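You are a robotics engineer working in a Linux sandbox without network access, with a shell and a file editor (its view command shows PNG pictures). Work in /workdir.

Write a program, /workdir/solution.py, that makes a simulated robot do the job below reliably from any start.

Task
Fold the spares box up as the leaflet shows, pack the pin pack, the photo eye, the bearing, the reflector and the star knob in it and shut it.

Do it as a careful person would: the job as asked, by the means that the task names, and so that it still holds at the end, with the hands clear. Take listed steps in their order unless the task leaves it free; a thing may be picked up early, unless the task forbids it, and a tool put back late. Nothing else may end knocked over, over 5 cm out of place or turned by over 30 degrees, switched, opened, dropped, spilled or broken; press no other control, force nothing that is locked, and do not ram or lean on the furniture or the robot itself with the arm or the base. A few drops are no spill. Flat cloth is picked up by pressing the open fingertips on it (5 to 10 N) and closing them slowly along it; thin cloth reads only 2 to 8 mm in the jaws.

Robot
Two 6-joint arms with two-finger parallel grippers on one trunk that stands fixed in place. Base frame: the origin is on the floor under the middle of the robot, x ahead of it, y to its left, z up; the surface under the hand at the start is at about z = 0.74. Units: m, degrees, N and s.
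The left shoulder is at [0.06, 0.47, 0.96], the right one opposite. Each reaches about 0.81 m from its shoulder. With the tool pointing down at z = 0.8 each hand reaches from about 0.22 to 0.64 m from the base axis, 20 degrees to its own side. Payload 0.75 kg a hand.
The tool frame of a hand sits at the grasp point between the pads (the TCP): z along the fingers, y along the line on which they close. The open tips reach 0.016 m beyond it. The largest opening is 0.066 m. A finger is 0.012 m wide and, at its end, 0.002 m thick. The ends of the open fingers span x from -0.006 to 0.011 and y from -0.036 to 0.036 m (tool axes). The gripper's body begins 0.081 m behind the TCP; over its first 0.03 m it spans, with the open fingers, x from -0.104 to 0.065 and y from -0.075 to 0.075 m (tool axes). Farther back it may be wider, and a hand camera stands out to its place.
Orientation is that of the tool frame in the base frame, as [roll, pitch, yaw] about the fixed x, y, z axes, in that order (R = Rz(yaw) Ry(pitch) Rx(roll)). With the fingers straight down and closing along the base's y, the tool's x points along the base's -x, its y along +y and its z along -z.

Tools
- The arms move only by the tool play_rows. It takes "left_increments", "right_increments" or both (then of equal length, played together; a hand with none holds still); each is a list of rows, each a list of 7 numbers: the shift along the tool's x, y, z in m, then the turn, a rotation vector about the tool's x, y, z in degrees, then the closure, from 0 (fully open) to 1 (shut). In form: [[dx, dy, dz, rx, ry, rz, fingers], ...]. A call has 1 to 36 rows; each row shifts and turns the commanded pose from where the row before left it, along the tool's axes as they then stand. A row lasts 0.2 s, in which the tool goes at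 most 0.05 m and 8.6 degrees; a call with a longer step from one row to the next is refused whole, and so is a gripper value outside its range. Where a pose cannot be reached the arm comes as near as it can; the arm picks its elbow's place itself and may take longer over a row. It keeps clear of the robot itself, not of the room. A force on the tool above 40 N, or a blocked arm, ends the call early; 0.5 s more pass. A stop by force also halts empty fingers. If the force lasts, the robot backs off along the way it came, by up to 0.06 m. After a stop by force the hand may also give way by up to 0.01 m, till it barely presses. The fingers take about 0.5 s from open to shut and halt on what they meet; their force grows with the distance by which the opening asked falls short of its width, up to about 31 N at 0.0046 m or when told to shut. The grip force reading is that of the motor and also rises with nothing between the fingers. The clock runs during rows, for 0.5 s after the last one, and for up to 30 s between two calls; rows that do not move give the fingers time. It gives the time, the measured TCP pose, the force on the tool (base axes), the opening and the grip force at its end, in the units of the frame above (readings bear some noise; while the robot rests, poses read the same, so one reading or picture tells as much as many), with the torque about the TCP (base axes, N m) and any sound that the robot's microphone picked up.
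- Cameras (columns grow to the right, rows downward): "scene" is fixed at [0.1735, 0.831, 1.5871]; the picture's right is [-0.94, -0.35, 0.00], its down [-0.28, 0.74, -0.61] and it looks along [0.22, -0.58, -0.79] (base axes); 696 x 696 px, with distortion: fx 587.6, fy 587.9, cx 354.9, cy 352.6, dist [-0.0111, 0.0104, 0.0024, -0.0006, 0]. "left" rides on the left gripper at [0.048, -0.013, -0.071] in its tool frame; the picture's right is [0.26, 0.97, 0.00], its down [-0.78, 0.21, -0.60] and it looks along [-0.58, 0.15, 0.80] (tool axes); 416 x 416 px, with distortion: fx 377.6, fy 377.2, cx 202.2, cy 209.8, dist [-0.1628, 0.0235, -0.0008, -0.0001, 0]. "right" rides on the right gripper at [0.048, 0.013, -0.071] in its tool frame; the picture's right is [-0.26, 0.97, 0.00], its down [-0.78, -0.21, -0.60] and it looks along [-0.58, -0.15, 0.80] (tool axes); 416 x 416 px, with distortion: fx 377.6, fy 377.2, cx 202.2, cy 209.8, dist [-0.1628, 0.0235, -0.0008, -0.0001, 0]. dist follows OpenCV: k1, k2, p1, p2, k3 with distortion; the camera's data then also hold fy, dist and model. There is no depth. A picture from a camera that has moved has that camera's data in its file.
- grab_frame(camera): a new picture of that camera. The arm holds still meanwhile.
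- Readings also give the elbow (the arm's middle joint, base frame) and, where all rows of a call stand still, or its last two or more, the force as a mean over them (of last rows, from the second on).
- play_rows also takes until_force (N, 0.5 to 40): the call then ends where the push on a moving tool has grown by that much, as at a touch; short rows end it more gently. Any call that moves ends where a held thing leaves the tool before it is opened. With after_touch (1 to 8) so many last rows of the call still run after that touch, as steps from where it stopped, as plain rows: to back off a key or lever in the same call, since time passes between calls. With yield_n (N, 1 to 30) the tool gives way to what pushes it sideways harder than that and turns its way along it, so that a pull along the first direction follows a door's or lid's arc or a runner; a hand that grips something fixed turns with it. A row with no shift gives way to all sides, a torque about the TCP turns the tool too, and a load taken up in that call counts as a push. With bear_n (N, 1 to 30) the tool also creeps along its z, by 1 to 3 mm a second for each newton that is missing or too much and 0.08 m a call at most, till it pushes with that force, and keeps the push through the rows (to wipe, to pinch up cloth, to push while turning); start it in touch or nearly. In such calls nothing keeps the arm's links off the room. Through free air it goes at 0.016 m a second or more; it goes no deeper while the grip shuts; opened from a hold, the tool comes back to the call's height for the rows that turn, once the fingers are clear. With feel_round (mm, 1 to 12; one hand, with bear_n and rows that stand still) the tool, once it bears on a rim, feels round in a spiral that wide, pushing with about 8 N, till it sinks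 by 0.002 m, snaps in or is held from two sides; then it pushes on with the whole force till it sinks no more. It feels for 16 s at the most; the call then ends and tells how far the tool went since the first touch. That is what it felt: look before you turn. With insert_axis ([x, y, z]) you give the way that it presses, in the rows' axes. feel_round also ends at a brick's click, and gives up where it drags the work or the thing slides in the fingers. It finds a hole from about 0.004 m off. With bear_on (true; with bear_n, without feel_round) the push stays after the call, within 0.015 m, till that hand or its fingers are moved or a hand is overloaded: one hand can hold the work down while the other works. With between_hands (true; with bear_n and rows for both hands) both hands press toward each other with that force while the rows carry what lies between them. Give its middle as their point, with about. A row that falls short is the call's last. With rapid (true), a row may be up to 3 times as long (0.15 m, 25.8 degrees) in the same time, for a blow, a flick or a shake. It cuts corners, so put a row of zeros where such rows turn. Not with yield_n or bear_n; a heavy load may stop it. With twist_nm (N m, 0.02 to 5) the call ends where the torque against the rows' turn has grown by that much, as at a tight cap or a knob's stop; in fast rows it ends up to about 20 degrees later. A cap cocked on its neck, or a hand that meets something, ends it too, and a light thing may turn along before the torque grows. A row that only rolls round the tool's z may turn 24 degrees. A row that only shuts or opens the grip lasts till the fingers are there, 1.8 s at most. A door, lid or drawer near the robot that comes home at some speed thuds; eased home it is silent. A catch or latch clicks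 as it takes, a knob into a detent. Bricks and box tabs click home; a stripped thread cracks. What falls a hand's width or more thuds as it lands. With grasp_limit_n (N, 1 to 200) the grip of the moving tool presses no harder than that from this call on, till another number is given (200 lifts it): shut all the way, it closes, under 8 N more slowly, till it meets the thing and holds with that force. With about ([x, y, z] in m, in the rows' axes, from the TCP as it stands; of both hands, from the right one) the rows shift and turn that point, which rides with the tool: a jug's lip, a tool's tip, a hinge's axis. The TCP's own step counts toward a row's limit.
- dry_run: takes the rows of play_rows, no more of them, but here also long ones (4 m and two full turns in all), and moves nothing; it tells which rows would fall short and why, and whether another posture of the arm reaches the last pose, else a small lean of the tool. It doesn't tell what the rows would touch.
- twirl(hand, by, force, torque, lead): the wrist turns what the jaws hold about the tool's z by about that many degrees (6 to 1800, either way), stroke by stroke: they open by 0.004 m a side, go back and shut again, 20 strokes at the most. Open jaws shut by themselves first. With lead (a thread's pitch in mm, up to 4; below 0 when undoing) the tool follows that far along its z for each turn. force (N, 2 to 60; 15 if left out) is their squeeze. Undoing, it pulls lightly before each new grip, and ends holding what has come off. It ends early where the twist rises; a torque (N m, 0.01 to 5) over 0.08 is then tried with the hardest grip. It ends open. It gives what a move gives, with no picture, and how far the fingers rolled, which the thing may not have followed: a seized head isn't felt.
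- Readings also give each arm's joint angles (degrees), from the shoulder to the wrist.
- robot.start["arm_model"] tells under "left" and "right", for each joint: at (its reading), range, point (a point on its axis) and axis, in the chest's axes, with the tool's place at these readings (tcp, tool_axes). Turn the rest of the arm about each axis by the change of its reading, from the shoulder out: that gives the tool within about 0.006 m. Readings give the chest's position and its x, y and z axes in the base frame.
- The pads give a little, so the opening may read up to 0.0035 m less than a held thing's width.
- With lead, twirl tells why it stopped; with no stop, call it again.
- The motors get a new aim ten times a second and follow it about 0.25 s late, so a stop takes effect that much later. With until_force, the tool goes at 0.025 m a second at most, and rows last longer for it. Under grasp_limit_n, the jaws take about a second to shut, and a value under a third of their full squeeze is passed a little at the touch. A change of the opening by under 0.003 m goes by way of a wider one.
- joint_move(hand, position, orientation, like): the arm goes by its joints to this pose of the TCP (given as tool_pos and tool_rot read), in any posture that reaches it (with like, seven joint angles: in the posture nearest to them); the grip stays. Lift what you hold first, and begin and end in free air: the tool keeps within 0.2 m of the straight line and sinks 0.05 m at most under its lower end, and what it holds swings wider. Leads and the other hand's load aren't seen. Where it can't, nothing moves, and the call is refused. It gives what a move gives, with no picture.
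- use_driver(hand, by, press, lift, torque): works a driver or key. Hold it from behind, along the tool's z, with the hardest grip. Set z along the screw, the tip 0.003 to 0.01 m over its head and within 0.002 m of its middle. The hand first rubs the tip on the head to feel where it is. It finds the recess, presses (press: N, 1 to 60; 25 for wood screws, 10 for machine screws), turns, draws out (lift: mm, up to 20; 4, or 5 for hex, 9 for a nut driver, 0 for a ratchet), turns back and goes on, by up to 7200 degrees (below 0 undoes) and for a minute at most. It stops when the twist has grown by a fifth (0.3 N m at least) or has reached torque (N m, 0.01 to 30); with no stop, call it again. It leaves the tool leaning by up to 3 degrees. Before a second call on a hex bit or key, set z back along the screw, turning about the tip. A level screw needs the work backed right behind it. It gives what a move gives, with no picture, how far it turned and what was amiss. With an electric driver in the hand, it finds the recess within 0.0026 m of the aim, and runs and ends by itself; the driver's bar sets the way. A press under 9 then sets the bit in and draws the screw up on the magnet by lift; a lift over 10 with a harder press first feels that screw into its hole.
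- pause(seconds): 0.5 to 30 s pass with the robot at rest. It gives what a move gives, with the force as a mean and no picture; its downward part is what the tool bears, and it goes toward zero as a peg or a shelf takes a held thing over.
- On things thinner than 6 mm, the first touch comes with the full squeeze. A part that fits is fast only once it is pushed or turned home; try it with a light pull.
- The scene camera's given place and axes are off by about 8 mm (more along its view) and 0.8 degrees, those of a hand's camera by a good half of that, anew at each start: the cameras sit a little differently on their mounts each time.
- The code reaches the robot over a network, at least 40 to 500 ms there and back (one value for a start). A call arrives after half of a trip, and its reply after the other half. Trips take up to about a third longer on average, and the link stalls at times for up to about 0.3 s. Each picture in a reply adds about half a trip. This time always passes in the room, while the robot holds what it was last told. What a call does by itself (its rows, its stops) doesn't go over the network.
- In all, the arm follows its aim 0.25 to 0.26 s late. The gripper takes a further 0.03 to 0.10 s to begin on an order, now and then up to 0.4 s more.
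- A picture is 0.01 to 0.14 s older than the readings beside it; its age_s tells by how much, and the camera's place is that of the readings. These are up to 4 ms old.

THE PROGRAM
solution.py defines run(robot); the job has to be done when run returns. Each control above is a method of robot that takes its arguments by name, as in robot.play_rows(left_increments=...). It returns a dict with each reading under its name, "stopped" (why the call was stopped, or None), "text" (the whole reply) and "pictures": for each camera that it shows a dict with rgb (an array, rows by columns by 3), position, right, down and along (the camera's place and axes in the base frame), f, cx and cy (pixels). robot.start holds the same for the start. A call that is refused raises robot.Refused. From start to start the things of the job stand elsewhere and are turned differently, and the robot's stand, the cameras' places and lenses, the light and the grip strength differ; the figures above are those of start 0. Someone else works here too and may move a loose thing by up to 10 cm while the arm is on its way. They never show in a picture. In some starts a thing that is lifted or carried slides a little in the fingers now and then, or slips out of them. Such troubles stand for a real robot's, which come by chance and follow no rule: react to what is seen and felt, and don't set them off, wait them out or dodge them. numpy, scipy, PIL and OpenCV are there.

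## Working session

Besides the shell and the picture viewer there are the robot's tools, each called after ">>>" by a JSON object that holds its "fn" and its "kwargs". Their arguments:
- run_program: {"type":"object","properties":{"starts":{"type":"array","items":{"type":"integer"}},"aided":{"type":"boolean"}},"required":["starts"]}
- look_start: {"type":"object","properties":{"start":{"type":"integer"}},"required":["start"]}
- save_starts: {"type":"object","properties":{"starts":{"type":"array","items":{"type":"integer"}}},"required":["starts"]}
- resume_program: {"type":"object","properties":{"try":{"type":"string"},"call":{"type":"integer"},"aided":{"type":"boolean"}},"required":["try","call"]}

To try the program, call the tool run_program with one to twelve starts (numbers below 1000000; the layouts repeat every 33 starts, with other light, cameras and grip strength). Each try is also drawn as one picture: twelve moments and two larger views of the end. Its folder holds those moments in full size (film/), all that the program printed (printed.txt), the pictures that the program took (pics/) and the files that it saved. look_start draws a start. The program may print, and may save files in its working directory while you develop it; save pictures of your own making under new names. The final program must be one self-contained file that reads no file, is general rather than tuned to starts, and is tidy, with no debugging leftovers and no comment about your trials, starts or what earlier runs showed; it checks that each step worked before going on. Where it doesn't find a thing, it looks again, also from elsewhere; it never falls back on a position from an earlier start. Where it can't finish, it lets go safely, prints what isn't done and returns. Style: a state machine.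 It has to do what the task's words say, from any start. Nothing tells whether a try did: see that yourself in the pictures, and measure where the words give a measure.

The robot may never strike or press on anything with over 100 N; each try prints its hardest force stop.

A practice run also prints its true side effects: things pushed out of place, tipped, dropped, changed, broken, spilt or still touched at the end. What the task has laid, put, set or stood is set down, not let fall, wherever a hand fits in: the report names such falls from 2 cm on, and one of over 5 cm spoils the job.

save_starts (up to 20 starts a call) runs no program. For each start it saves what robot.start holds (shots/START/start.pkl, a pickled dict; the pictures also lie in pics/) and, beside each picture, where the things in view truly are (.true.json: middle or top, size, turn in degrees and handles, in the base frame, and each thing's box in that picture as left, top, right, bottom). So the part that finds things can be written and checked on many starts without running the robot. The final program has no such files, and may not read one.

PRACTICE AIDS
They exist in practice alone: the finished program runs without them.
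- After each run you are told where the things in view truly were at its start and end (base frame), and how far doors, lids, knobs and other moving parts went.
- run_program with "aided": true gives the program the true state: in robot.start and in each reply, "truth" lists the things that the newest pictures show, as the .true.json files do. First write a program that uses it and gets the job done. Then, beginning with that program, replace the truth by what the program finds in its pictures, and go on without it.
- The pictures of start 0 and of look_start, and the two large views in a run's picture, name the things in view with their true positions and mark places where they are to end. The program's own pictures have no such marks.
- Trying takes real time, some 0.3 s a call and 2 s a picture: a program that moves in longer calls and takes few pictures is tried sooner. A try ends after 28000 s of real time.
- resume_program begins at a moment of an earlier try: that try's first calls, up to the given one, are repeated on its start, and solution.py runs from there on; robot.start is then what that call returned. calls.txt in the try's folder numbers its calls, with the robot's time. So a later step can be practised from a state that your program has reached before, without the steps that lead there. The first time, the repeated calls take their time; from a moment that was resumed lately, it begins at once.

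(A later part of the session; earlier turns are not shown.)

>>> {"fn": "run_program", "kwargs": {"starts": [51,52,54,55,56,57,60,61,64,70,74,79], "aided": true}}

```text
start 51: the program ran to its end; ended at 1206 s after 568 calls; force stops 0; side effects: none; picture: runs/068_start51/film.png
truly, at the start (base frame, m): spares box middle [0.406, 0.321, 0.741], turned 34.0 degrees; pin pack middle [0.412, 0.048, 0.751], turned 10.0 degrees; spares box inside top [0.405, 0.322, 0.743], turned 34.0 degrees; photo eye middle [0.53, 0.126, 0.75], turned 33.0 degrees; bearing middle [0.596, -0.059, 0.748], turned 99.0 degrees; reflector middle [0.405, -0.03, 0.748], turned 4.0 degrees; star knob middle [0.29, 0.07, 0.752], turned 62.0 degrees; spares box right side middle [0.497, 0.381, 0.741], turned to 0.0 degrees (shut 90.0, open 0.0); spares box front wall middle [0.462, 0.236, 0.741], turned to -0.0 degrees (shut 90.0, open 0.0); spares box right front ear middle [0.554, 0.294, 0.741], turned to -0.0 degrees (shut 90.0, open 0.0); spares box wall top middle [0.476, 0.215, 0.741], turned to -0.0 degrees (shut 90.0, open 0.0); spares box inner wall middle [0.49, 0.193, 0.741], turned to 0.0 degrees (shut 90.0, open 0.0); leaflet middle [0.709, 0.341, 0.873], turned -92.0 degrees; spares box back wall middle [0.349, 0.406, 0.741], turned to -0.0 degrees (shut 90.0, open 0.0); spares box right back ear middle [0.44, 0.466, 0.741], turned to 0.0 degrees (shut 90.0, open 0.0); spares box left side middle [0.315, 0.261, 0.741], turned to 0.0 degrees (shut 90.0, open 0.0)
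truly, at the end (base frame, m): spares box middle [0.38, -0.019, 0.741], turned 2.0 degrees; pin pack middle [0.325, -0.021, 0.754], turned 99.0 degrees; spares box inside top [0.38, -0.017, 0.743], turned 2.0 degrees; photo eye middle [0.37, -0.04, 0.753], turned -96.0 degrees; reflector middle [0.43, 0.014, 0.751], turned 93.0 degrees; star knob middle [0.376, 0.021, 0.755], turned 28.0 degrees; inert cartridge middle [0.311, -0.735, 0.754], turned 3.0 degrees; inert cartridge middle [0.345, -0.735, 0.754], turned 3.0 degrees; inert cartridge middle [0.277, -0.735, 0.754], turned 3.0 degrees; inert cartridge middle [0.379, -0.735, 0.754], turned 3.0 degrees; inert cartridge middle [0.413, -0.735, 0.754], turned 3.0 degrees; grooved rubber pad middle [0.345, -0.735, 0.745], turned -90.0 degrees; pierced side plate middle [0.5, -0.79, 0.825], turned 0.0 degrees; pierced side plate middle [0.55, -0.79, 0.825], turned 0.0 degrees; slotted plate stand middle [0.525, -0.79, 0.754], turned -90.0 degrees; short wooden tray middle [0.345, -0.91, 0.751], turned -90.0 degrees
truly, parts that move: spares box right side turns from 90 (shut) to 0 (open) degrees: 0 at the start, 0 to 149.8 on the way, 89.9 at the end; spares box front wall turns from 90 (shut) to 0 (open) degrees: -0 at the start, -0.2 to 90 on the way, 89.5 at the end; spares box right front ear turns from 90 (shut) to 0 (open) degrees: -0 at the start, -33.7 to 152.1 on the way, 89.6 at the end; spares box wall top turns from 90 (shut) to 0 (open) degrees: -0 at the start, -0.1 to 97.2 on the way, 79.9 at the end; spares box inner wall turns from 90 (shut) to 0 (open) degrees: 0 at the start, -0.1 to 110.2 on the way, 99.1 at the end; spares box back wall turns from 90 (shut) to 0 (open) degrees: -0 at the start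, -0.5 to 91 on the way, 88.4 at the end; spares box right back ear turns from 90 (shut) to 0 (open) degrees: 0 at the start, -34.3 to 172 on the way, 98.3 at the end; spares box left side turns from 90 (shut) to 0 (open) degrees: 0 at the start, 0 to 156.3 on the way, 90.7 at the end
#568 The box is folded, packed and shut.
END #568 t=1206 real 1917s cpu 65s None {'survey': 1, 'calibrate': 2, 'make_room': 1, 'fold_sides': 13, 'clear_stand': 4, 'fold_front_ears': 5, 'lift_front': 2, 'roll_front': 2, 'fold_back_ears': 3, 'crease_lid': 11, 'raise_back': 3, 'pack': 6, 'shut': 1}

start 52: the program ran to its end; ended at 1353 s after 651 calls; force stops 1, the hardest at 43 N; side effects: none; picture: runs/068_start52/film.png
truly, at the start (base frame, m): spares box middle [0.475, 0.309, 0.741], turned 49.0 degrees; pin pack middle [0.308, -0.049, 0.751], turned 70.0 degrees; spares box inside top [0.474, 0.31, 0.743], turned 49.0 degrees; photo eye middle [0.418, -0.16, 0.75], turned 166.0 degrees; bearing middle [0.4, 0.001, 0.748], turned 81.0 degrees; reflector middle [0.498, -0.082, 0.748], turned 93.0 degrees; star knob middle [0.578, -0.026, 0.752], turned 65.0 degrees; spares box left side middle [0.404, 0.226, 0.741], turned to 0.0 degrees (shut 90.0, open 0.0); spares box left back ear middle [0.328, 0.292, 0.741], turned to 0.0 degrees (shut 90.0, open 0.0); spares box left front ear middle [0.484, 0.159, 0.741], turned to -0.0 degrees (shut 90.0, open 0.0); spares box left lid wing middle [0.258, 0.364, 0.741], turned to 0.0 degrees (shut 90.0, open 0.0); spares box back wall middle [0.398, 0.375, 0.741], turned to -0.0 degrees (shut 90.0, open 0.0); spares box lid middle [0.324, 0.438, 0.741], turned to -0.0 degrees (shut 90.0, open 0.0); spares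 box front wall middle [0.553, 0.243, 0.741], turned to -0.0 degrees (shut 90.0, open 0.0); spares box wall top middle [0.572, 0.226, 0.741], turned to -0.0 degrees (shut 90.0, open 0.0); spares box inner wall middle [0.592, 0.21, 0.741], turned to 0.0 degrees (shut 90.0, open 0.0)
truly, at the end (base frame, m): spares box middle [0.39, -0.002, 0.741], turned 3.0 degrees; spares box left front ear middle [0.281, -0.093, 0.764], turned to -68.7 degrees (shut 90.0, open 0.0); spares box wall top middle [0.394, -0.077, 0.787], turned to 78.9 degrees (shut 90.0, open 0.0); spares box front wall middle [0.394, -0.081, 0.764], turned to 89.4 degrees (shut 90.0, open 0.0); spares box inner wall middle [0.394, -0.074, 0.766], turned to 100.0 degrees (shut 90.0, open 0.0); spares box left side middle [0.303, -0.006, 0.764], turned to 90.0 degrees (shut 90.0, open 0.0); spares box lid flap middle [0.393, -0.07, 0.762], turned to 86.4 degrees (shut 90.0, open 0.0); spares box left lid wing middle [0.311, -0.002, 0.766], turned to 99.8 degrees (shut 90.0, open 0.0); spares box back wall middle [0.386, 0.078, 0.764], turned to 88.9 degrees (shut 90.0, open 0.0); spares box lid middle [0.39, 0.004, 0.783], turned to 93.6 degrees (shut 90.0, open 0.0); spares box right back ear middle [0.448, 0.073, 0.764], turned to 100.8 degrees (shut 90.0, open 0.0); spares box right lid wing middle [0.469, 0.006, 0.766], turned to 97.5 degrees (shut 90.0, open 0.0); spares box right side middle [0.476, 0.003, 0.764], turned to 90.0 degrees (shut 90.0, open 0.0)
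truly, parts that move: spares box left side turns from 90 (shut) to 0 (open) degrees: 0 at the start, 0 to 155.7 on the way, 90 at the end; spares box left back ear turns from 90 (shut) to 0 (open) degrees: 0 at the start, -62.3 to 172 on the way, 100.8 at the end; spares box left front ear turns from 90 (shut) to 0 (open) degrees: -0 at the start, -71.4 to -0 on the way, -68.7 at the end; spares box left lid wing turns from 90 (shut) to 0 (open) degrees: 0 at the start, 0 to 167.2 on the way, 99.8 at the end; spares box back wall turns from 90 (shut) to 0 (open) degrees: -0 at the start, -0.8 to 91 on the way, 88.9 at the end; spares box lid turns from 90 (shut) to 0 (open) degrees: -0 at the start, -0.3 to 93.6 on the way, 93.6 at the end; spares box front wall turns from 90 (shut) to 0 (open) degrees: -0 at the start, -0.2 to 90 on the way, 89.4 at the end; spares box wall top turns from 90 (shut) to 0 (open) degrees: -0 at the start, -0.1 to 85.3 on the way, 78.9 at the end
#203 folding in the front ears: stopped in row 6 (right hand): the force on the tool passed its limit at 43 N (the 
#219 folding in the front ears: the ear is not in the fingers
#235 folding in the front ears: the ear is not in the fingers
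#251 folding in the front ears: the ear is not in the fingers
#267 folding in the front ears: the ear is not in the fingers
#293 folding in the front ears: the ear is not in the fingers
#309 folding in the front ears: the ear is not in the fingers
#651 The box is folded, packed and shut.
END #651 t=1353 real 2070s cpu 78s None {'survey': 1, 'calibrate': 2, 'make_room': 1, 'fold_sides': 10, 'clear_stand': 4, 'fold_front_ears': 12, 'lift_front': 2, 'roll_front': 2, 'fold_back_ears': 3, 'crease_lid': 12, 'raise_back': 3, 'pack': 6, 'shut': 1}

start 54: the program ran to its end; ended at 1350 s after 586 calls; force stops 0; side effects: none; picture: runs/068_start54/film.png
truly, at the start (base frame, m): spares box middle [0.44, 0.325, 0.741], turned -1.0 degrees; pin pack middle [0.334, -0.022, 0.751], turned -134.0 degrees; spares box inside top [0.44, 0.327, 0.743], turned -1.0 degrees; photo eye middle [0.471, -0.023, 0.75], turned -175.0 degrees; bearing middle [0.421, -0.224, 0.748], turned 24.0 degrees; reflector middle [0.532, -0.161, 0.748], turned 23.0 degrees; star knob middle [0.477, 0.074, 0.752], turned 66.0 degrees; spares box left side middle [0.331, 0.327, 0.741], turned to 0.0 degrees (shut 90.0, open 0.0); spares box front wall middle [0.438, 0.223, 0.741], turned to -0.0 degrees (shut 90.0, open 0.0); spares box back wall middle [0.442, 0.427, 0.741], turned to -0.0 degrees (shut 90.0, open 0.0); spares box wall top middle [0.437, 0.197, 0.741], turned to -0.0 degrees (shut 90.0, open 0.0); spares box right side middle [0.549, 0.323, 0.741], turned to 0.0 degrees (shut 90.0, open 0.0); spares box left front ear middle [0.329, 0.223, 0.741], turned to -0.0 degrees (shut 90.0, open 0.0); spares box left back ear middle [0.333, 0.428, 0.741],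 turned to 0.0 degrees (shut 90.0, open 0.0); spares box inner wall middle [0.437, 0.172, 0.741], turned to 0.0 degrees (shut 90.0, open 0.0); spares box right front ear middle [0.547, 0.218, 0.741], turned to -0.0 degrees (shut 90.0, open 0.0)
truly, at the end (base frame, m): inert cartridge middle [0.327, -0.735, 0.754], turned 3.0 degrees; inert cartridge middle [0.361, -0.735, 0.754], turned 3.0 degrees; inert cartridge middle [0.395, -0.735, 0.754], turned 3.0 degrees; inert cartridge middle [0.429, -0.735, 0.754], turned 3.0 degrees; grooved rubber pad middle [0.395, -0.735, 0.745], turned -90.0 degrees; pierced side plate middle [0.55, -0.79, 0.825], turned 0.0 degrees; spares box wall top middle [0.386, -0.079, 0.787], turned to 81.3 degrees (shut 90.0, open 0.0)
truly, parts that move: spares box left side turns from 90 (shut) to 0 (open) degrees: 0 at the start, 0 to 151.3 on the way, 90.8 at the end; spares box front wall turns from 90 (shut) to 0 (open) degrees: -0 at the start, -0.2 to 90 on the way, 89.4 at the end; spares box back wall turns from 90 (shut) to 0 (open) degrees: -0 at the start, -0.2 to 91 on the way, 88.4 at the end; spares box wall top turns from 90 (shut) to 0 (open) degrees: -0 at the start, -0.1 to 98.1 on the way, 81.3 at the end; spares box right side turns from 90 (shut) to 0 (open) degrees: 0 at the start, 0 to 149.4 on the way, 89.9 at the end; spares box left front ear turns from 90 (shut) to 0 (open) degrees: -0 at the start, -47.3 to 154.2 on the way, 89.6 at the end; spares box left back ear turns from 90 (shut) to 0 (open) degrees: 0 at the start, -47.3 to 172 on the way, 100.8 at the end; spares box inner wall turns from 90 (shut) to 0 (open) degrees: 0 at the start, 0 to 109.6 on the way, 97.7 at the end
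#586 The box is folded, packed and shut.
END #586 t=1350 real 2054s cpu 60s None {'survey': 1, 'calibrate': 2, 'make_room': 1, 'fold_sides': 13, 'clear_stand': 4, 'fold_front_ears': 5, 'lift_front': 2, 'roll_front': 2, 'fold_back_ears': 3, 'crease_lid': 12, 'raise_back': 3, 'pack': 6, 'shut': 1}

start 55: the program ran to its end; ended at 1255 s after 631 calls; force stops 4, the hardest at 47 N; side effects: none; picture: runs/068_start55/film.png
truly, at the start (base frame, m): spares box middle [0.456, 0.224, 0.741], turned 2.0 degrees; pin pack middle [0.437, -0.1, 0.751], turned 88.0 degrees; spares box inside top [0.456, 0.226, 0.743], turned 2.0 degrees; photo eye middle [0.308, -0.103, 0.75], turned 124.0 degrees; bearing middle [0.596, -0.124, 0.748], turned 49.0 degrees; reflector middle [0.361, -0.008, 0.748], turned 13.0 degrees; star knob middle [0.273, 0.113, 0.752], turned -70.0 degrees; spares box back wall middle [0.452, 0.326, 0.741], turned to -0.0 degrees (shut 90.0, open 0.0); spares box left side middle [0.347, 0.22, 0.741], turned to 0.0 degrees (shut 90.0, open 0.0); spares box left back ear middle [0.343, 0.321, 0.741], turned to 0.0 degrees (shut 90.0, open 0.0); spares box front wall middle [0.46, 0.123, 0.741], turned to -0.0 degrees (shut 90.0, open 0.0); spares box lid middle [0.448, 0.422, 0.741], turned to 0.0 degrees (shut 90.0, open 0.0); spares box left lid wing middle [0.349, 0.421, 0.741], turned to 0.0 degrees (shut 90.0, open 0.0); spares box left front ear middle [0.352, 0.116, 0.741], turned to -0.0 degrees (shut 90.0, open 0.0); spares box right side middle [0.565, 0.229, 0.741], turned to 0.0 degrees (shut 90.0, open 0.0); spares box right back ear middle [0.561, 0.33, 0.741], turned to 0.0 degrees (shut 90.0, open 0.0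)
truly, at the end (base frame, m): spares box middle [0.396, -0.022, 0.741], turned 3.0 degrees; spares box wall top middle [0.4, -0.098, 0.787], turned to 80.5 degrees (shut 90.0, open 0.0); spares box left side middle [0.31, -0.026, 0.764], turned to 90.6 degrees (shut 90.0, open 0.0); spares box left lid wing middle [0.316, -0.022, 0.767], turned to 94.8 degrees (shut 90.0, open 0.0); spares box front wall middle [0.4, -0.101, 0.764], turned to 89.4 degrees (shut 90.0, open 0.0); spares box inner wall middle [0.4, -0.094, 0.765], turned to 98.5 degrees (shut 90.0, open 0.0); spares box lid flap middle [0.4, -0.09, 0.764], turned to 86.7 degrees (shut 90.0, open 0.0); spares box lid middle [0.396, -0.015, 0.784], turned to 93.2 degrees (shut 90.0, open 0.0); spares box back wall middle [0.393, 0.058, 0.764], turned to 88.5 degrees (shut 90.0, open 0.0); spares box right back ear middle [0.454, 0.053, 0.764], turned to 98.6 degrees (shut 90.0, open 0.0); spares box right lid wing middle [0.476, -0.014, 0.767], turned to 96.4 degrees (shut 90.0, open 0.0); spares box right side middle [0.483, -0.017, 0.764], turned to 89.9 degrees (shut 90.0, open 0.0)
truly, parts that move: spares box back wall turns from 90 (shut) to 0 (open) degrees: -0 at the start, -0.4 to 91 on the way, 88.5 at the end; spares box left side turns from 90 (shut) to 0 (open) degrees: 0 at the start, 0 to 155.5 on the way, 90.6 at the end; spares box left back ear turns from 90 (shut) to 0 (open) degrees: 0 at the start, -61.6 to 172 on the way, 101 at the end; spares box front wall turns from 90 (shut) to 0 (open) degrees: -0 at the start, -0.2 to 90 on the way, 89.4 at the end; spares box lid turns from 90 (shut) to 0 (open) degrees: 0 at the start, -0.8 to 93.2 on the way, 93.2 at the end; spares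 box left lid wing turns from 90 (shut) to 0 (open) degrees: 0 at the start, 0 to 162.7 on the way, 94.8 at the end; spares box left front ear turns from 90 (shut) to 0 (open) degrees: -0 at the start, -61.6 to 142.3 on the way, 89.6 at the end; spares box right side turns from 90 (shut) to 0 (open) degrees: 0 at the start, 0 to 151.4 on the way, 89.9 at the end
#631 The box is folded, packed and shut.
END #631 t=1255 real 2047s cpu 74s None {'survey': 1, 'calibrate': 2, 'make_room': 2, 'fold_sides': 18, 'clear_stand': 1, 'fold_front_ears': 7, 'lift_front': 2, 'roll_front': 2, 'fold_back_ears': 3, 'crease_lid': 11, 'raise_back': 3, 'pack': 6, 'shut': 1}

start 56: the program ran to its end; ended at 1122 s after 552 calls; force stops 0; side effects: none; picture: runs/068_start56/film.png
truly, at the start (base frame, m): spares box middle [0.423, 0.061, 0.741], turned -30.0 degrees; pin pack middle [0.469, -0.227, 0.751], turned 130.0 degrees; spares box inside top [0.424, 0.062, 0.743], turned -30.0 degrees; photo eye middle [0.317, -0.235, 0.75], turned 49.0 degrees; bearing middle [0.641, -0.274, 0.748], turned -65.0 degrees; reflector middle [0.327, -0.158, 0.748], turned -165.0 degrees; star knob middle [0.569, -0.169, 0.752], turned 61.0 degrees; spares box front wall middle [0.373, -0.028, 0.741], turned to -0.0 degrees (shut 90.0, open 0.0); spares box wall top middle [0.36, -0.051, 0.741], turned to -0.0 degrees (shut 90.0, open 0.0); spares box left front ear middle [0.277, 0.024, 0.741], turned to -0.0 degrees (shut 90.0, open 0.0); spares box inner wall middle [0.347, -0.073, 0.741], turned to 0.0 degrees (shut 90.0, open 0.0); spares box left side middle [0.328, 0.114, 0.741], turned to 0.0 degrees (shut 90.0, open 0.0); spares box right front ear middle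 [0.466, -0.084, 0.741], turned to -0.0 degrees (shut 90.0, open 0.0); spares box right side middle [0.518, 0.007, 0.741], turned to 0.0 degrees (shut 90.0, open 0.0); spares box back wall middle [0.473, 0.149, 0.741], turned to -0.0 degrees (shut 90.0, open 0.0); spares box left back ear middle [0.378, 0.202, 0.741], turned to 0.0 degrees (shut 90.0, open 0.0)
truly, at the end (base frame, m): spares box middle [0.407, -0.009, 0.741], turned 1.0 degrees; spares box wall top middle [0.408, -0.085, 0.787], turned to 79.8 degrees (shut 90.0, open 0.0); spares box left side middle [0.32, -0.011, 0.764], turned to 90.9 degrees (shut 90.0, open 0.0); spares box front wall middle [0.409, -0.088, 0.764], turned to 89.5 degrees (shut 90.0, open 0.0); spares box inner wall middle [0.408, -0.081, 0.766], turned to 99.1 degrees (shut 90.0, open 0.0); spares box left lid wing middle [0.327, -0.007, 0.767], turned to 97.7 degrees (shut 90.0, open 0.0); spares box lid flap middle [0.408, -0.077, 0.763], turned to 86.5 degrees (shut 90.0, open 0.0); spares box back wall middle [0.405, 0.071, 0.764], turned to 88.5 degrees (shut 90.0, open 0.0); spares box lid middle [0.406, -0.003, 0.784], turned to 93.4 degrees (shut 90.0, open 0.0); spares box right back ear middle [0.466, 0.065, 0.764], turned to 98.5 degrees (shut 90.0, open 0.0); spares box right lid wing middle [0.486, -0.003, 0.767], turned to 96.9 degrees (shut 90.0, open 0.0); spares box right side middle [0.493, -0.007, 0.764], turned to 89.9 degrees (shut 90.0, open 0.0)
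truly, parts that move: spares box front wall turns from 90 (shut) to 0 (open) degrees: -0 at the start, -0.2 to 90.3 on the way, 89.5 at the end; spares box wall top turns from 90 (shut) to 0 (open) degrees: -0 at the start, -0.1 to 98.1 on the way, 79.8 at the end; spares box left front ear turns from 90 (shut) to 0 (open) degrees: -0 at the start, -55.3 to 144.5 on the way, 89.6 at the end; spares box inner wall turns from 90 (shut) to 0 (open) degrees: 0 at the start, 0 to 109.7 on the way, 99.1 at the end; spares box left side turns from 90 (shut) to 0 (open) degrees: 0 at the start, 0 to 153.6 on the way, 90.9 at the end; spares box right front ear turns from 90 (shut) to 0 (open) degrees: -0 at the start, -41.2 to 152 on the way, 89.9 at the end; spares box right side turns from 90 (shut) to 0 (open) degrees: 0 at the start, 0 to 152 on the way, 89.9 at the end; spares box back wall turns from 90 (shut) to 0 (open) degrees: -0 at the start, -0.2 to 91 on the way, 88.5 at the end
#552 The box is folded, packed and shut.
END #552 t=1122 real 1828s cpu 64s None {'survey': 1, 'calibrate': 2, 'make_room': 1, 'fold_sides': 13, 'clear_stand': 1, 'fold_front_ears': 6, 'lift_front': 2, 'roll_front': 3, 'fold_back_ears': 3, 'crease_lid': 12, 'raise_back': 3, 'pack': 6, 'shut': 1}

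start 57: the program ran to its end; ended at 1078 s after 575 calls; force stops 0; side effects: none; picture: runs/068_start57/film.png
truly, at the start (base frame, m): spares box middle [0.425, 0.226, 0.741], turned 3.0 degrees; pin pack middle [0.324, -0.062, 0.751], turned 164.0 degrees; spares box inside top [0.425, 0.228, 0.743], turned 3.0 degrees; photo eye middle [0.322, -0.162, 0.75], turned -130.0 degrees; bearing middle [0.546, -0.243, 0.748], turned 52.0 degrees; reflector middle [0.521, 0.012, 0.748], turned 169.0 degrees; star knob middle [0.459, -0.023, 0.752], turned 1.0 degrees; spares box left side middle [0.316, 0.221, 0.741], turned to 0.0 degrees (shut 90.0, open 0.0); spares box left front ear middle [0.32, 0.117, 0.741], turned to -0.0 degrees (shut 90.0, open 0.0); spares box front wall middle [0.429, 0.125, 0.741], turned to -0.0 degrees (shut 90.0, open 0.0); spares box wall top middle [0.43, 0.099, 0.741], turned to -0.0 degrees (shut 90.0, open 0.0); spares box left back ear middle [0.311, 0.322, 0.741], turned to 0.0 degrees (shut 90.0, open 0.0); spares box inner wall middle [0.432, 0.073, 0.741], turned to 0.0 degrees (shut 90.0, open 0.0); spares box back wall middle [0.42, 0.328, 0.741], turned to -0.0 degrees (shut 90.0, open 0.0); spares box right side middle [0.534, 0.231, 0.741], turned to 0.0 degrees (shut 90.0, open 0.0); spares box right front ear middle [0.538, 0.127, 0.741], turned to -0.0 degrees (shut 90.0, open 0.0)
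truly, at the end (base frame, m): spares box middle [0.418, -0.038, 0.741], turned 1.0 degrees; pin pack middle [0.363, -0.033, 0.754], turned -88.0 degrees; spares box inside top [0.418, -0.037, 0.743], turned 1.0 degrees; photo eye middle [0.409, -0.064, 0.753], turned -93.0 degrees; bearing middle [0.459, -0.067, 0.751], turned 88.0 degrees; reflector middle [0.466, -0.006, 0.751], turned 94.0 degrees; star knob middle [0.416, -0.001, 0.755], turned 45.0 degrees; spares box wall top middle [0.419, -0.114, 0.787], turned to 80.9 degrees (shut 90.0, open 0.0); spares box left side middle [0.331, -0.04, 0.764], turned to 90.0 degrees (shut 90.0, open 0.0); spares box left lid wing middle [0.338, -0.035, 0.766], turned to 97.1 degrees (shut 90.0, open 0.0); spares box front wall middle [0.419, -0.118, 0.764], turned to 89.4 degrees (shut 90.0, open 0.0); spares box inner wall middle [0.419, -0.111, 0.765], turned to 98.1 degrees (shut 90.0, open 0.0); spares box left back ear middle [0.355, 0.034, 0.764], turned to 95.1 degrees (shut 90.0, open 0.0); spares box lid middle [0.418, -0.032, 0.783], turned to 94.4 degrees (shut 90.0, open 0.0); spares box right front ear middle [0.477, -0.113, 0.764], turned to 89.6 degrees (shut 90.0, open 0.0); spares box back wall middle [0.417, 0.042, 0.764], turned to 88.1 degrees (shut 90.0, open 0.0)
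truly, parts that move: spares box left side turns from 90 (shut) to 0 (open) degrees: 0 at the start, 0 to 155.2 on the way, 90 at the end; spares box left front ear turns from 90 (shut) to 0 (open) degrees: -0 at the start, -60.7 to 145.5 on the way, 89.6 at the end; spares box front wall turns from 90 (shut) to 0 (open) degrees: -0 at the start, -0.2 to 90 on the way, 89.4 at the end; spares box wall top turns from 90 (shut) to 0 (open) degrees: -0 at the start, -0 to 97.4 on the way, 80.9 at the end; spares box left back ear turns from 90 (shut) to 0 (open) degrees: 0 at the start, -60.7 to 172 on the way, 95.1 at the end; spares box inner wall turns from 90 (shut) to 0 (open) degrees: 0 at the start, 0 to 109.4 on the way, 98.1 at the end; spares box back wall turns from 90 (shut) to 0 (open) degrees: -0 at the start, -0.3 to 91.2 on the way, 88.1 at the end; spares box right side turns from 90 (shut) to 0 (open) degrees: 0 at the start, 0 to 149.9 on the way, 89.7 at the end
#23 moving the parts out of the way: the reflector is not rightly in the fingers
#575 The box is folded, packed and shut.
END #575 t=1078 real 1749s cpu 64s None {'survey': 1, 'calibrate': 2, 'make_room': 3, 'fold_sides': 13, 'clear_stand': 2, 'fold_front_ears': 6, 'lift_front': 2, 'roll_front': 2, 'fold_back_ears': 3, 'crease_lid': 11, 'raise_back': 3, 'pack': 6, 'shut': 1}

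start 60: the program ran to its end; ended at 1368 s after 668 calls; force stops 4, the hardest at 50 N; side effects: none; picture: runs/068_start60/film.png
truly, at the start (base frame, m): spares box middle [0.403, 0.381, 0.741], turned -30.0 degrees; pin pack middle [0.491, 0.071, 0.751], turned -44.0 degrees; spares box inside top [0.403, 0.382, 0.743], turned -30.0 degrees; photo eye middle [0.347, 0.066, 0.75], turned 172.0 degrees; bearing middle [0.273, 0.136, 0.748], turned 18.0 degrees; reflector middle [0.296, -0.079, 0.748], turned -113.0 degrees; star knob middle [0.617, 0.175, 0.752], turned -72.0 degrees; spares box back wall middle [0.454, 0.469, 0.741], turned to -0.0 degrees (shut 90.0, open 0.0); spares box left side middle [0.308, 0.436, 0.741], turned to 0.0 degrees (shut 90.0, open 0.0); spares box inner wall middle [0.326, 0.248, 0.741], turned to 0.0 degrees (shut 90.0, open 0.0); spares box left back ear middle [0.359, 0.523, 0.741], turned to 0.0 degrees (shut 90.0, open 0.0); spares box front wall middle [0.351, 0.293, 0.741], turned to -0.0 degrees (shut 90.0, open 0.0); spares box right side middle [0.497, 0.326, 0.741], turned to 0.0 degrees (shut 90.0, open 0.0); spares box right back ear middle [0.548, 0.413, 0.741], turned to 0.0 degrees (shut 90.0, open 0.0); spares box wall top middle [0.338, 0.27, 0.741], turned to -0.0 degrees (shut 90.0, open 0.0); spares box left front ear middle [0.256, 0.345, 0.741], turned to -0.0 degrees (shut 90.0, open 0.0)
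truly, at the end (base frame, m): spares box middle [0.392, 0.007, 0.741], turned 1.0 degrees; pin pack middle [0.342, 0.005, 0.754], turned -89.0 degrees; spares box inside top [0.392, 0.008, 0.743], turned 1.0 degrees; photo eye middle [0.382, -0.019, 0.753], turned -98.0 degrees; bearing middle [0.431, -0.023, 0.751], turned -16.0 degrees; reflector middle [0.439, 0.033, 0.751], turned -95.0 degrees; star knob middle [0.391, 0.041, 0.755], turned -103.0 degrees; spares box wall top middle [0.394, -0.069, 0.787], turned to 79.8 degrees (shut 90.0, open 0.0); spares box front wall middle [0.394, -0.073, 0.764], turned to 89.5 degrees (shut 90.0, open 0.0); spares box inner wall middle [0.394, -0.066, 0.766], turned to 99.1 degrees (shut 90.0, open 0.0); spares box left side middle [0.306, 0.005, 0.764], turned to 89.9 degrees (shut 90.0, open 0.0); spares box left lid wing middle [0.313, 0.008, 0.767], turned to 97.8 degrees (shut 90.0, open 0.0); spares box left back ear middle [0.329, 0.077, 0.764], turned to 98.9 degrees (shut 90.0, open 0.0); spares box lid middle [0.392, 0.013, 0.785], turned to 92.9 degrees (shut 90.0, open 0.0); spares box right front ear middle [0.452, -0.068, 0.764], turned to 89.6 degrees (shut 90.0, open 0.0); spares box back wall middle [0.39, 0.086, 0.764], turned to 88.6 degrees (shut 90.0, open 0.0)
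truly, parts that move: spares box back wall turns from 90 (shut) to 0 (open) degrees: -0 at the start, -0.2 to 91 on the way, 88.6 at the end; spares box left side turns from 90 (shut) to 0 (open) degrees: 0 at the start, 0 to 151.6 on the way, 89.9 at the end; spares box inner wall turns from 90 (shut) to 0 (open) degrees: 0 at the start, -0.1 to 109.3 on the way, 99.1 at the end; spares box left back ear turns from 90 (shut) to 0 (open) degrees: 0 at the start, -48.5 to 172 on the way, 98.9 at the end; spares box front wall turns from 90 (shut) to 0 (open) degrees: -0 at the start, -0.2 to 90 on the way, 89.5 at the end; spares box right side turns from 90 (shut) to 0 (open) degrees: 0 at the start, 0 to 152.5 on the way, 89.9 at the end; spares box right back ear turns from 90 (shut) to 0 (open) degrees: 0 at the start, -52 to 172 on the way, 98.9 at the end; spares box wall top turns from 90 (shut) to 0 (open) degrees: -0 at the start, -0.1 to 97.6 on the way, 79.8 at the end
#668 The box is folded, packed and shut.
END #668 t=1367 real 2162s cpu 76s None {'survey': 1, 'calibrate': 2, 'make_room': 1, 'fold_sides': 17, 'clear_stand': 4, 'fold_front_ears': 5, 'lift_front': 2, 'roll_front': 2, 'fold_back_ears': 3, 'crease_lid': 14, 'raise_back': 3, 'pack': 7, 'shut': 1}

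start 61: the program ran to its end; ended at 1204 s after 652 calls; force stops 0; side effects: none; picture: runs/068_start61/film.png
truly, at the start (base frame, m): spares box middle [0.353, 0.171, 0.741], turned 12.0 degrees; pin pack middle [0.604, -0.255, 0.751], turned 31.0 degrees; spares box inside top [0.353, 0.173, 0.743], turned 12.0 degrees; photo eye middle [0.325, -0.156, 0.75], turned -74.0 degrees; bearing middle [0.278, -0.279, 0.748], turned -25.0 degrees; reflector middle [0.362, -0.074, 0.748], turned -174.0 degrees; star knob middle [0.448, -0.054, 0.752], turned -40.0 degrees; spares box left front ear middle [0.269, 0.046, 0.741], turned to -0.0 degrees (shut 90.0, open 0.0); spares box left side middle [0.246, 0.148, 0.741], turned to 0.0 degrees (shut 90.0, open 0.0); spares box front wall middle [0.375, 0.072, 0.741], turned to -0.0 degrees (shut 90.0, open 0.0); spares box wall top middle [0.38, 0.047, 0.741], turned to -0.0 degrees (shut 90.0, open 0.0); spares box inner wall middle [0.386, 0.022, 0.741], turned to 0.0 degrees (shut 90.0, open 0.0); spares box left back ear middle [0.225, 0.247, 0.741], turned to 0.0 degrees (shut 90.0, open 0.0); spares box right front ear middle [0.482, 0.093, 0.741], turned to -0.0 degrees (shut 90.0, open 0.0); spares box back wall middle [0.331, 0.271, 0.741], turned to -0.0 degrees (shut 90.0, open 0.0); spares box right side middle [0.46, 0.195, 0.741], turned to 0.0 degrees (shut 90.0, open 0.0)
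truly, at the end (base frame, m): spares box middle [0.391, 0.0, 0.741], turned 0.0 degrees; photo eye middle [0.38, -0.027, 0.753], turned -95.0 degrees; bearing middle [0.431, -0.029, 0.751], turned -38.0 degrees; reflector middle [0.44, 0.028, 0.751], turned -90.0 degrees; star knob middle [0.389, 0.039, 0.755], turned -26.0 degrees; spares box wall top middle [0.391, -0.076, 0.787], turned to 80.1 degrees (shut 90.0, open 0.0); spares box front wall middle [0.392, -0.08, 0.764], turned to 89.4 degrees (shut 90.0, open 0.0); spares box inner wall middle [0.391, -0.073, 0.766], turned to 98.8 degrees (shut 90.0, open 0.0); spares box left side middle [0.305, -0.001, 0.764], turned to 90.4 degrees (shut 90.0, open 0.0); spares box left lid wing middle [0.311, 0.003, 0.766], turned to 95.8 degrees (shut 90.0, open 0.0); spares box left back ear middle [0.329, 0.07, 0.764], turned to 99.8 degrees (shut 90.0, open 0.0); spares box lid middle [0.391, 0.006, 0.783], turned to 93.8 degrees (shut 90.0, open 0.0); spares box back wall middle [0.39, 0.079, 0.764], turned to 88.7 degrees (shut 90.0, open 0.0); spares box right side middle [0.477, 0.0, 0.764], turned to 89.9 degrees (shut 90.0, open 0.0)
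truly, parts that move: spares box left front ear turns from 90 (shut) to 0 (open) degrees: -0 at the start, -42.1 to 147.5 on the way, 89.6 at the end; spares box left side turns from 90 (shut) to 0 (open) degrees: 0 at the start, 0 to 149.9 on the way, 90.4 at the end; spares box front wall turns from 90 (shut) to 0 (open) degrees: -0 at the start, -0.2 to 90 on the way, 89.4 at the end; spares box wall top turns from 90 (shut) to 0 (open) degrees: -0 at the start, -0.1 to 98 on the way, 80.1 at the end; spares box inner wall turns from 90 (shut) to 0 (open) degrees: 0 at the start, -0.1 to 109.1 on the way, 98.8 at the end; spares box left back ear turns from 90 (shut) to 0 (open) degrees: 0 at the start, -42.1 to 172 on the way, 99.8 at the end; spares box right front ear turns from 90 (shut) to 0 (open) degrees: -0 at the start, -48.1 to 155 on the way, 89.9 at the end; spares box back wall turns from 90 (shut) to 0 (open) degrees: -0 at the start, -0.2 to 91 on the way, 88.7 at the end
#652 The box is folded, packed and shut.
END #652 t=1204 real 1974s cpu 70s None {'survey': 1, 'calibrate': 2, 'make_room': 1, 'fold_sides': 19, 'clear_stand': 4, 'fold_front_ears': 5, 'lift_front': 2, 'roll_front': 2, 'fold_back_ears': 3, 'crease_lid': 11, 'raise_back': 4, 'pack': 6, 'shut': 1}

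start 64: the program ran to its end; ended at 1168 s after 630 calls; force stops 1, the hardest at 40 N; side effects: none; picture: runs/068_start64/film.png
truly, at the start (base frame, m): spares box middle [0.409, 0.27, 0.741], turned -12.0 degrees; pin pack middle [0.464, -0.107, 0.751], turned 67.0 degrees; spares box inside top [0.41, 0.272, 0.743], turned -12.0 degrees; photo eye middle [0.319, -0.023, 0.75], turned 149.0 degrees; bearing middle [0.56, -0.153, 0.748], turned -94.0 degrees; reflector middle [0.452, 0.03, 0.748], turned 21.0 degrees; star knob middle [0.312, 0.052, 0.752], turned 5.0 degrees; spares box front wall middle [0.387, 0.171, 0.741], turned to -0.0 degrees (shut 90.0, open 0.0); spares box wall top middle [0.382, 0.145, 0.741], turned to -0.0 degrees (shut 90.0, open 0.0); spares box left front ear middle [0.281, 0.192, 0.741], turned to -0.0 degrees (shut 90.0, open 0.0); spares box inner wall middle [0.376, 0.12, 0.741], turned to 0.0 degrees (shut 90.0, open 0.0); spares box left side middle [0.303, 0.294, 0.741], turned to 0.0 degrees (shut 90.0, open 0.0); spares box right front ear middle [0.493, 0.145, 0.741], turned to -0.0 degrees (shut 90.0, open 0.0); spares box right side middle [0.516, 0.246, 0.741], turned to 0.0 degrees (shut 90.0, open 0.0); spares box back wall middle [0.431, 0.369, 0.741], turned to -0.0 degrees (shut 90.0, open 0.0); spares box left back ear middle [0.325, 0.392, 0.741], turned to 0.0 degrees (shut 90.0, open 0.0)
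truly, at the end (base frame, m): spares box middle [0.402, -0.009, 0.741], turned 1.0 degrees; spares box wall top middle [0.404, -0.085, 0.787], turned to 79.7 degrees (shut 90.0, open 0.0); spares box front wall middle [0.404, -0.088, 0.764], turned to 89.5 degrees (shut 90.0, open 0.0); spares box left side middle [0.316, -0.011, 0.764], turned to 90.4 degrees (shut 90.0, open 0.0); spares box inner wall middle [0.404, -0.081, 0.766], turned to 99.2 degrees (shut 90.0, open 0.0); spares box left lid wing middle [0.322, -0.006, 0.766], turned to 96.6 degrees (shut 90.0, open 0.0); spares box lid flap middle [0.404, -0.077, 0.763], turned to 86.2 degrees (shut 90.0, open 0.0); spares box lid middle [0.402, -0.003, 0.784], turned to 93.7 degrees (shut 90.0, open 0.0); spares box back wall middle [0.401, 0.071, 0.764], turned to 88.5 degrees (shut 90.0, open 0.0); spares box right lid wing middle [0.483, -0.003, 0.766], turned to 95.9 degrees (shut 90.0, open 0.0); spares box right side middle [0.489, -0.007, 0.764], turned to 89.9 degrees (shut 90.0, open 0.0)
truly, parts that move: spares box front wall turns from 90 (shut) to 0 (open) degrees: -0 at the start, -0.2 to 90 on the way, 89.5 at the end; spares box wall top turns from 90 (shut) to 0 (open) degrees: -0 at the start, -0.1 to 98.1 on the way, 79.7 at the end; spares box left front ear turns from 90 (shut) to 0 (open) degrees: -0 at the start, -61 to 148.7 on the way, 89.6 at the end; spares box inner wall turns from 90 (shut) to 0 (open) degrees: 0 at the start, 0 to 109.3 on the way, 99.2 at the end; spares box left side turns from 90 (shut) to 0 (open) degrees: 0 at the start, 0 to 155.3 on the way, 90.4 at the end; spares box right front ear turns from 90 (shut) to 0 (open) degrees: -0 at the start, -44.1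 to 155.3 on the way, 89.9 at the end; spares box right side turns from 90 (shut) to 0 (open) degrees: 0 at the start, -0.1 to 152.8 on the way, 89.9 at the end; spares box back wall turns from 90 (shut) to 0 (open) degrees: -0 at the start, -0.5 to 91 on the way, 88.5 at the end
#630 The box is folded, packed and shut.
END #630 t=1168 real 1894s cpu 68s None {'survey': 1, 'calibrate': 2, 'make_room': 1, 'fold_sides': 14, 'clear_stand': 4, 'fold_front_ears': 5, 'lift_front': 2, 'roll_front': 3, 'fold_back_ears': 3, 'crease_lid': 12, 'raise_back': 3, 'pack': 6, 'shut': 1}

start 70: the program ran to its end; ended at 1265 s after 537 calls; force stops 2, the hardest at 43 N; side effects: none; picture: runs/068_start70/film.png
truly, at the start (base frame, m): spares box middle [0.375, 0.266, 0.741], turned -20.0 degrees; pin pack middle [0.409, -0.298, 0.751], turned 103.0 degrees; spares box inside top [0.376, 0.268, 0.743], turned -20.0 degrees; photo eye middle [0.289, 0.007, 0.75], turned -153.0 degrees; bearing middle [0.549, -0.148, 0.748], turned -130.0 degrees; reflector middle [0.356, -0.17, 0.748], turned -69.0 degrees; star knob middle [0.423, -0.037, 0.752], turned 49.0 degrees; spares box inner wall middle [0.323, 0.122, 0.741], turned to 0.0 degrees (shut 90.0, open 0.0); spares box wall top middle [0.331, 0.146, 0.741], turned to -0.0 degrees (shut 90.0, open 0.0); spares box front wall middle [0.34, 0.17, 0.741], turned to -0.0 degrees (shut 90.0, open 0.0); spares box right front ear middle [0.442, 0.13, 0.741], turned to -0.0 degrees (shut 90.0, open 0.0); spares box left front ear middle [0.237, 0.206, 0.741], turned to -0.0 degrees (shut 90.0, open 0.0); spares box right side middle [0.478, 0.228, 0.741], turned to 0.0 degrees (shut 90.0, open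 0.0); spares box left side middle [0.273, 0.304, 0.741], turned to 0.0 degrees (shut 90.0, open 0.0); spares box back wall middle [0.411, 0.361, 0.741], turned to -0.0 degrees (shut 90.0, open 0.0); spares box right back ear middle [0.513, 0.323, 0.741], turned to 0.0 degrees (shut 90.0, open 0.0)
truly, at the end (base frame, m): spares box middle [0.382, -0.013, 0.741], turned 4.0 degrees; spares box wall top middle [0.387, -0.089, 0.787], turned to 80.2 degrees (shut 90.0, open 0.0); spares box left side middle [0.296, -0.02, 0.764], turned to 91.4 degrees (shut 90.0, open 0.0); spares box front wall middle [0.388, -0.092, 0.764], turned to 89.5 degrees (shut 90.0, open 0.0); spares box left lid wing middle [0.302, -0.016, 0.769], turned to 95.6 degrees (shut 90.0, open 0.0); spares box inner wall middle [0.387, -0.085, 0.766], turned to 98.7 degrees (shut 90.0, open 0.0); spares box lid flap middle [0.387, -0.081, 0.767], turned to 87.8 degrees (shut 90.0, open 0.0); spares box lid middle [0.381, -0.007, 0.786], turned to 92.1 degrees (shut 90.0, open 0.0); spares box back wall middle [0.376, 0.066, 0.764], turned to 88.4 degrees (shut 90.0, open 0.0); spares box right back ear middle [0.438, 0.063, 0.764], turned to 98.6 degrees (shut 90.0, open 0.0); spares box right lid wing middle [0.461, -0.004, 0.769], turned to 97.8 degrees (shut 90.0, open 0.0); spares box right side middle [0.468, -0.007, 0.764], turned to 89.9 degrees (shut 90.0, open 0.0)
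truly, parts that move: spares box inner wall turns from 90 (shut) to 0 (open) degrees: 0 at the start, -0.2 to 109.5 on the way, 98.7 at the end; spares box wall top turns from 90 (shut) to 0 (open) degrees: -0 at the start, -0 to 96.4 on the way, 80.2 at the end; spares box front wall turns from 90 (shut) to 0 (open) degrees: -0 at the start, -0.2 to 90 on the way, 89.5 at the end; spares box right front ear turns from 90 (shut) to 0 (open) degrees: -0 at the start, -32.6 to 155.9 on the way, 89.9 at the end; spares box left front ear turns from 90 (shut) to 0 (open) degrees: -0 at the start, -58.7 to 144.7 on the way, 89.6 at the end; spares box right side turns from 90 (shut) to 0 (open) degrees: 0 at the start, 0 to 149.6 on the way, 89.9 at the end; spares box left side turns from 90 (shut) to 0 (open) degrees: 0 at the start, 0 to 154.6 on the way, 91.4 at the end; spares box back wall turns from 90 (shut) to 0 (open) degrees: -0 at the start, -0.5 to 91 on the way, 88.4 at the end
#537 The box is folded, packed and shut.
END #537 t=1265 real 1939s cpu 62s None {'survey': 1, 'calibrate': 2, 'make_room': 1, 'fold_sides': 10, 'clear_stand': 3, 'fold_front_ears': 5, 'lift_front': 2, 'roll_front': 2, 'fold_back_ears': 3, 'crease_lid': 13, 'raise_back': 3, 'pack': 6, 'shut': 1}

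start 74: the program ran to its end; ended at 1382 s after 583 calls; force stops 0; side effects: none; picture: runs/068_start74/film.png
truly, at the start (base frame, m): spares box middle [0.416, 0.326, 0.741], turned -1.0 degrees; pin pack middle [0.518, -0.13, 0.751], turned -27.0 degrees; spares box inside top [0.416, 0.327, 0.743], turned -1.0 degrees; photo eye middle [0.273, -0.093, 0.75], turned -100.0 degrees; bearing middle [0.495, 0.024, 0.748], turned 135.0 degrees; reflector middle [0.583, 0.039, 0.748], turned -77.0 degrees; star knob middle [0.406, -0.022, 0.752], turned -34.0 degrees; spares box left front ear middle [0.304, 0.224, 0.741], turned to -0.0 degrees (shut 90.0, open 0.0); spares box front wall middle [0.413, 0.224, 0.741], turned to -0.0 degrees (shut 90.0, open 0.0); spares box wall top middle [0.413, 0.198, 0.741], turned to -0.0 degrees (shut 90.0, open 0.0); spares box inner wall middle [0.412, 0.172, 0.741], turned to 0.0 degrees (shut 90.0, open 0.0); spares box left side middle [0.307, 0.328, 0.741], turned to 0.0 degrees (shut 90.0, open 0.0); spares box right front ear middle [0.522, 0.219, 0.741], turned to -0.0 degrees (shut 90.0, open 0.0); spares box right side middle [0.525, 0.323, 0.741], turned to 0.0 degrees (shut 90.0, open 0.0); spares box left back ear middle [0.309, 0.429, 0.741], turned to 0.0 degrees (shut 90.0, open 0.0); spares box back wall middle [0.418, 0.427, 0.741], turned to -0.0 degrees (shut 90.0, open 0.0)
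truly, at the end (base frame, m): spares box middle [0.368, -0.016, 0.741], turned 4.0 degrees; pin pack middle [0.317, -0.021, 0.754], turned 92.0 degrees; spares box inside top [0.368, -0.014, 0.743], turned 4.0 degrees; photo eye middle [0.36, -0.043, 0.753], turned -89.0 degrees; bearing middle [0.411, -0.043, 0.751], turned 179.0 degrees; reflector middle [0.416, 0.018, 0.751], turned -85.0 degrees; star knob middle [0.367, 0.016, 0.755], turned -23.0 degrees; spares box wall top middle [0.373, -0.092, 0.787], turned to 80.2 degrees (shut 90.0, open 0.0); spares box front wall middle [0.373, -0.095, 0.764], turned to 89.4 degrees (shut 90.0, open 0.0); spares box inner wall middle [0.373, -0.088, 0.766], turned to 98.8 degrees (shut 90.0, open 0.0); spares box left side middle [0.282, -0.021, 0.764], turned to 90.1 degrees (shut 90.0, open 0.0); spares box left lid wing middle [0.288, -0.017, 0.767], turned to 97.7 degrees (shut 90.0, open 0.0); spares box lid middle [0.368, -0.01, 0.784], turned to 93.4 degrees (shut 90.0, open 0.0); spares box right front ear middle [0.431, -0.088, 0.764], turned to 89.6 degrees (shut 90.0, open 0.0); spares box left back ear middle [0.302, 0.052, 0.764], turned to 98.9 degrees (shut 90.0, open 0.0); spares box right lid wing middle [0.447, -0.007, 0.767], turned to 98.8 degrees (shut 90.0, open 0.0)
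truly, parts that move: spares box left front ear turns from 90 (shut) to 0 (open) degrees: -0 at the start, -57 to 145 on the way, 89.6 at the end; spares box front wall turns from 90 (shut) to 0 (open) degrees: -0 at the start, -0.1 to 90 on the way, 89.4 at the end; spares box wall top turns from 90 (shut) to 0 (open) degrees: -0 at the start, -0.1 to 97.6 on the way, 80.2 at the end; spares box inner wall turns from 90 (shut) to 0 (open) degrees: 0 at the start, -0.1 to 109.8 on the way, 98.8 at the end; spares box left side turns from 90 (shut) to 0 (open) degrees: 0 at the start, 0 to 154.4 on the way, 90.1 at the end; spares box right front ear turns from 90 (shut) to 0 (open) degrees: -0 at the start, -50.9 to 151.5 on the way, 89.6 at the end; spares box right side turns from 90 (shut) to 0 (open) degrees: 0 at the start, 0 to 152.3 on the way, 89.9 at the end; spares box left back ear turns from 90 (shut) to 0 (open) degrees: 0 at the start, -56.9 to 172 on the way, 98.9 at the end
#191 making room for the folded box: the reflector is not rightly in the fingers
#583 The box is folded, packed and shut.
END #583 t=1382 real 2058s cpu 66s None {'survey': 1, 'calibrate': 2, 'make_room': 1, 'fold_sides': 12, 'clear_stand': 5, 'fold_front_ears': 6, 'lift_front': 2, 'roll_front': 2, 'fold_back_ears': 3, 'crease_lid': 10, 'raise_back': 3, 'pack': 6, 'shut': 1}

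start 79: the program ran to its end; ended at 1218 s after 554 calls; force stops 2, the hardest at 46 N; side effects: none; picture: runs/068_start79/film.png
truly, at the start (base frame, m): spares box middle [0.393, 0.298, 0.741], turned -36.0 degrees; pin pack middle [0.318, -0.165, 0.751], turned -119.0 degrees; spares box inside top [0.394, 0.3, 0.743], turned -36.0 degrees; photo eye middle [0.442, -0.198, 0.75], turned -43.0 degrees; bearing middle [0.437, -0.085, 0.748], turned 61.0 degrees; reflector middle [0.328, -0.022, 0.748], turned -158.0 degrees; star knob middle [0.542, -0.084, 0.752], turned 96.0 degrees; spares box inner wall middle [0.302, 0.175, 0.741], turned to 0.0 degrees (shut 90.0, open 0.0); spares box wall top middle [0.317, 0.196, 0.741], turned to -0.0 degrees (shut 90.0, open 0.0); spares box front wall middle [0.332, 0.216, 0.741], turned to -0.0 degrees (shut 90.0, open 0.0); spares box right front ear middle [0.419, 0.15, 0.741], turned to -0.0 degrees (shut 90.0, open 0.0); spares box left front ear middle [0.243, 0.279, 0.741], turned to -0.0 degrees (shut 90.0, open 0.0); spares box right side middle [0.481, 0.233, 0.741], turned to 0.0 degrees (shut 90.0, open 0.0); spares box left side middle [0.305, 0.363, 0.741], turned to 0.0 degrees (shut 90.0, open 0.0); spares box back wall middle [0.453, 0.38, 0.741], turned to -0.0 degrees (shut 90.0, open 0.0); spares box right back ear middle [0.54, 0.315, 0.741], turned to 0.0 degrees (shut 90.0, open 0.0)
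truly, at the end (base frame, m): spares box middle [0.402, -0.019, 0.741], turned -1.0 degrees; spares box wall top middle [0.401, -0.095, 0.787], turned to 79.9 degrees (shut 90.0, open 0.0); spares box front wall middle [0.401, -0.098, 0.764], turned to 89.5 degrees (shut 90.0, open 0.0); spares box inner wall middle [0.401, -0.091, 0.766], turned to 99.1 degrees (shut 90.0, open 0.0); spares box left side middle [0.316, -0.018, 0.764], turned to 90.4 degrees (shut 90.0, open 0.0); spares box lid flap middle [0.401, -0.087, 0.762], turned to 85.8 degrees (shut 90.0, open 0.0); spares box left lid wing middle [0.322, -0.014, 0.766], turned to 95.9 degrees (shut 90.0, open 0.0); spares box lid middle [0.402, -0.013, 0.783], turned to 94.1 degrees (shut 90.0, open 0.0); spares box right lid wing middle [0.482, -0.016, 0.766], turned to 98.5 degrees (shut 90.0, open 0.0); spares box back wall middle [0.403, 0.061, 0.764], turned to 88.4 degrees (shut 90.0, open 0.0); spares box right side middle [0.489, -0.02, 0.764], turned to 89.7 degrees (shut 90.0, open 0.0)
truly, parts that move: spares box inner wall turns from 90 (shut) to 0 (open) degrees: 0 at the start, -0.1 to 109.4 on the way, 99.1 at the end; spares box wall top turns from 90 (shut) to 0 (open) degrees: -0 at the start, -0.1 to 97.7 on the way, 79.9 at the end; spares box front wall turns from 90 (shut) to 0 (open) degrees: -0 at the start, -0.2 to 90.5 on the way, 89.5 at the end; spares box right front ear turns from 90 (shut) to 0 (open) degrees: -0 at the start, -38.3 to 154.2 on the way, 89.6 at the end; spares box left front ear turns from 90 (shut) to 0 (open) degrees: -0 at the start, -27.9 to 145.4 on the way, 89.6 at the end; spares box right side turns from 90 (shut) to 0 (open) degrees: 0 at the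 start, 0 to 151.1 on the way, 89.7 at the end; spares box left side turns from 90 (shut) to 0 (open) degrees: 0 at the start, 0 to 146.6 on the way, 90.4 at the end; spares box back wall turns from 90 (shut) to 0 (open) degrees: -0 at the start, -0.3 to 91.4 on the way, 88.4 at the end
#179 folding in the front ears: the fingers came down on the pin pack
#554 The box is folded, packed and shut.
END #554 t=1218 real 1935s cpu 68s None {'survey': 1, 'calibrate': 2, 'make_room': 1, 'fold_sides': 12, 'clear_stand': 3, 'fold_front_ears': 7, 'lift_front': 2, 'roll_front': 2, 'fold_back_ears': 4, 'crease_lid': 9, 'raise_back': 3, 'pack': 6, 'shut': 1}
```

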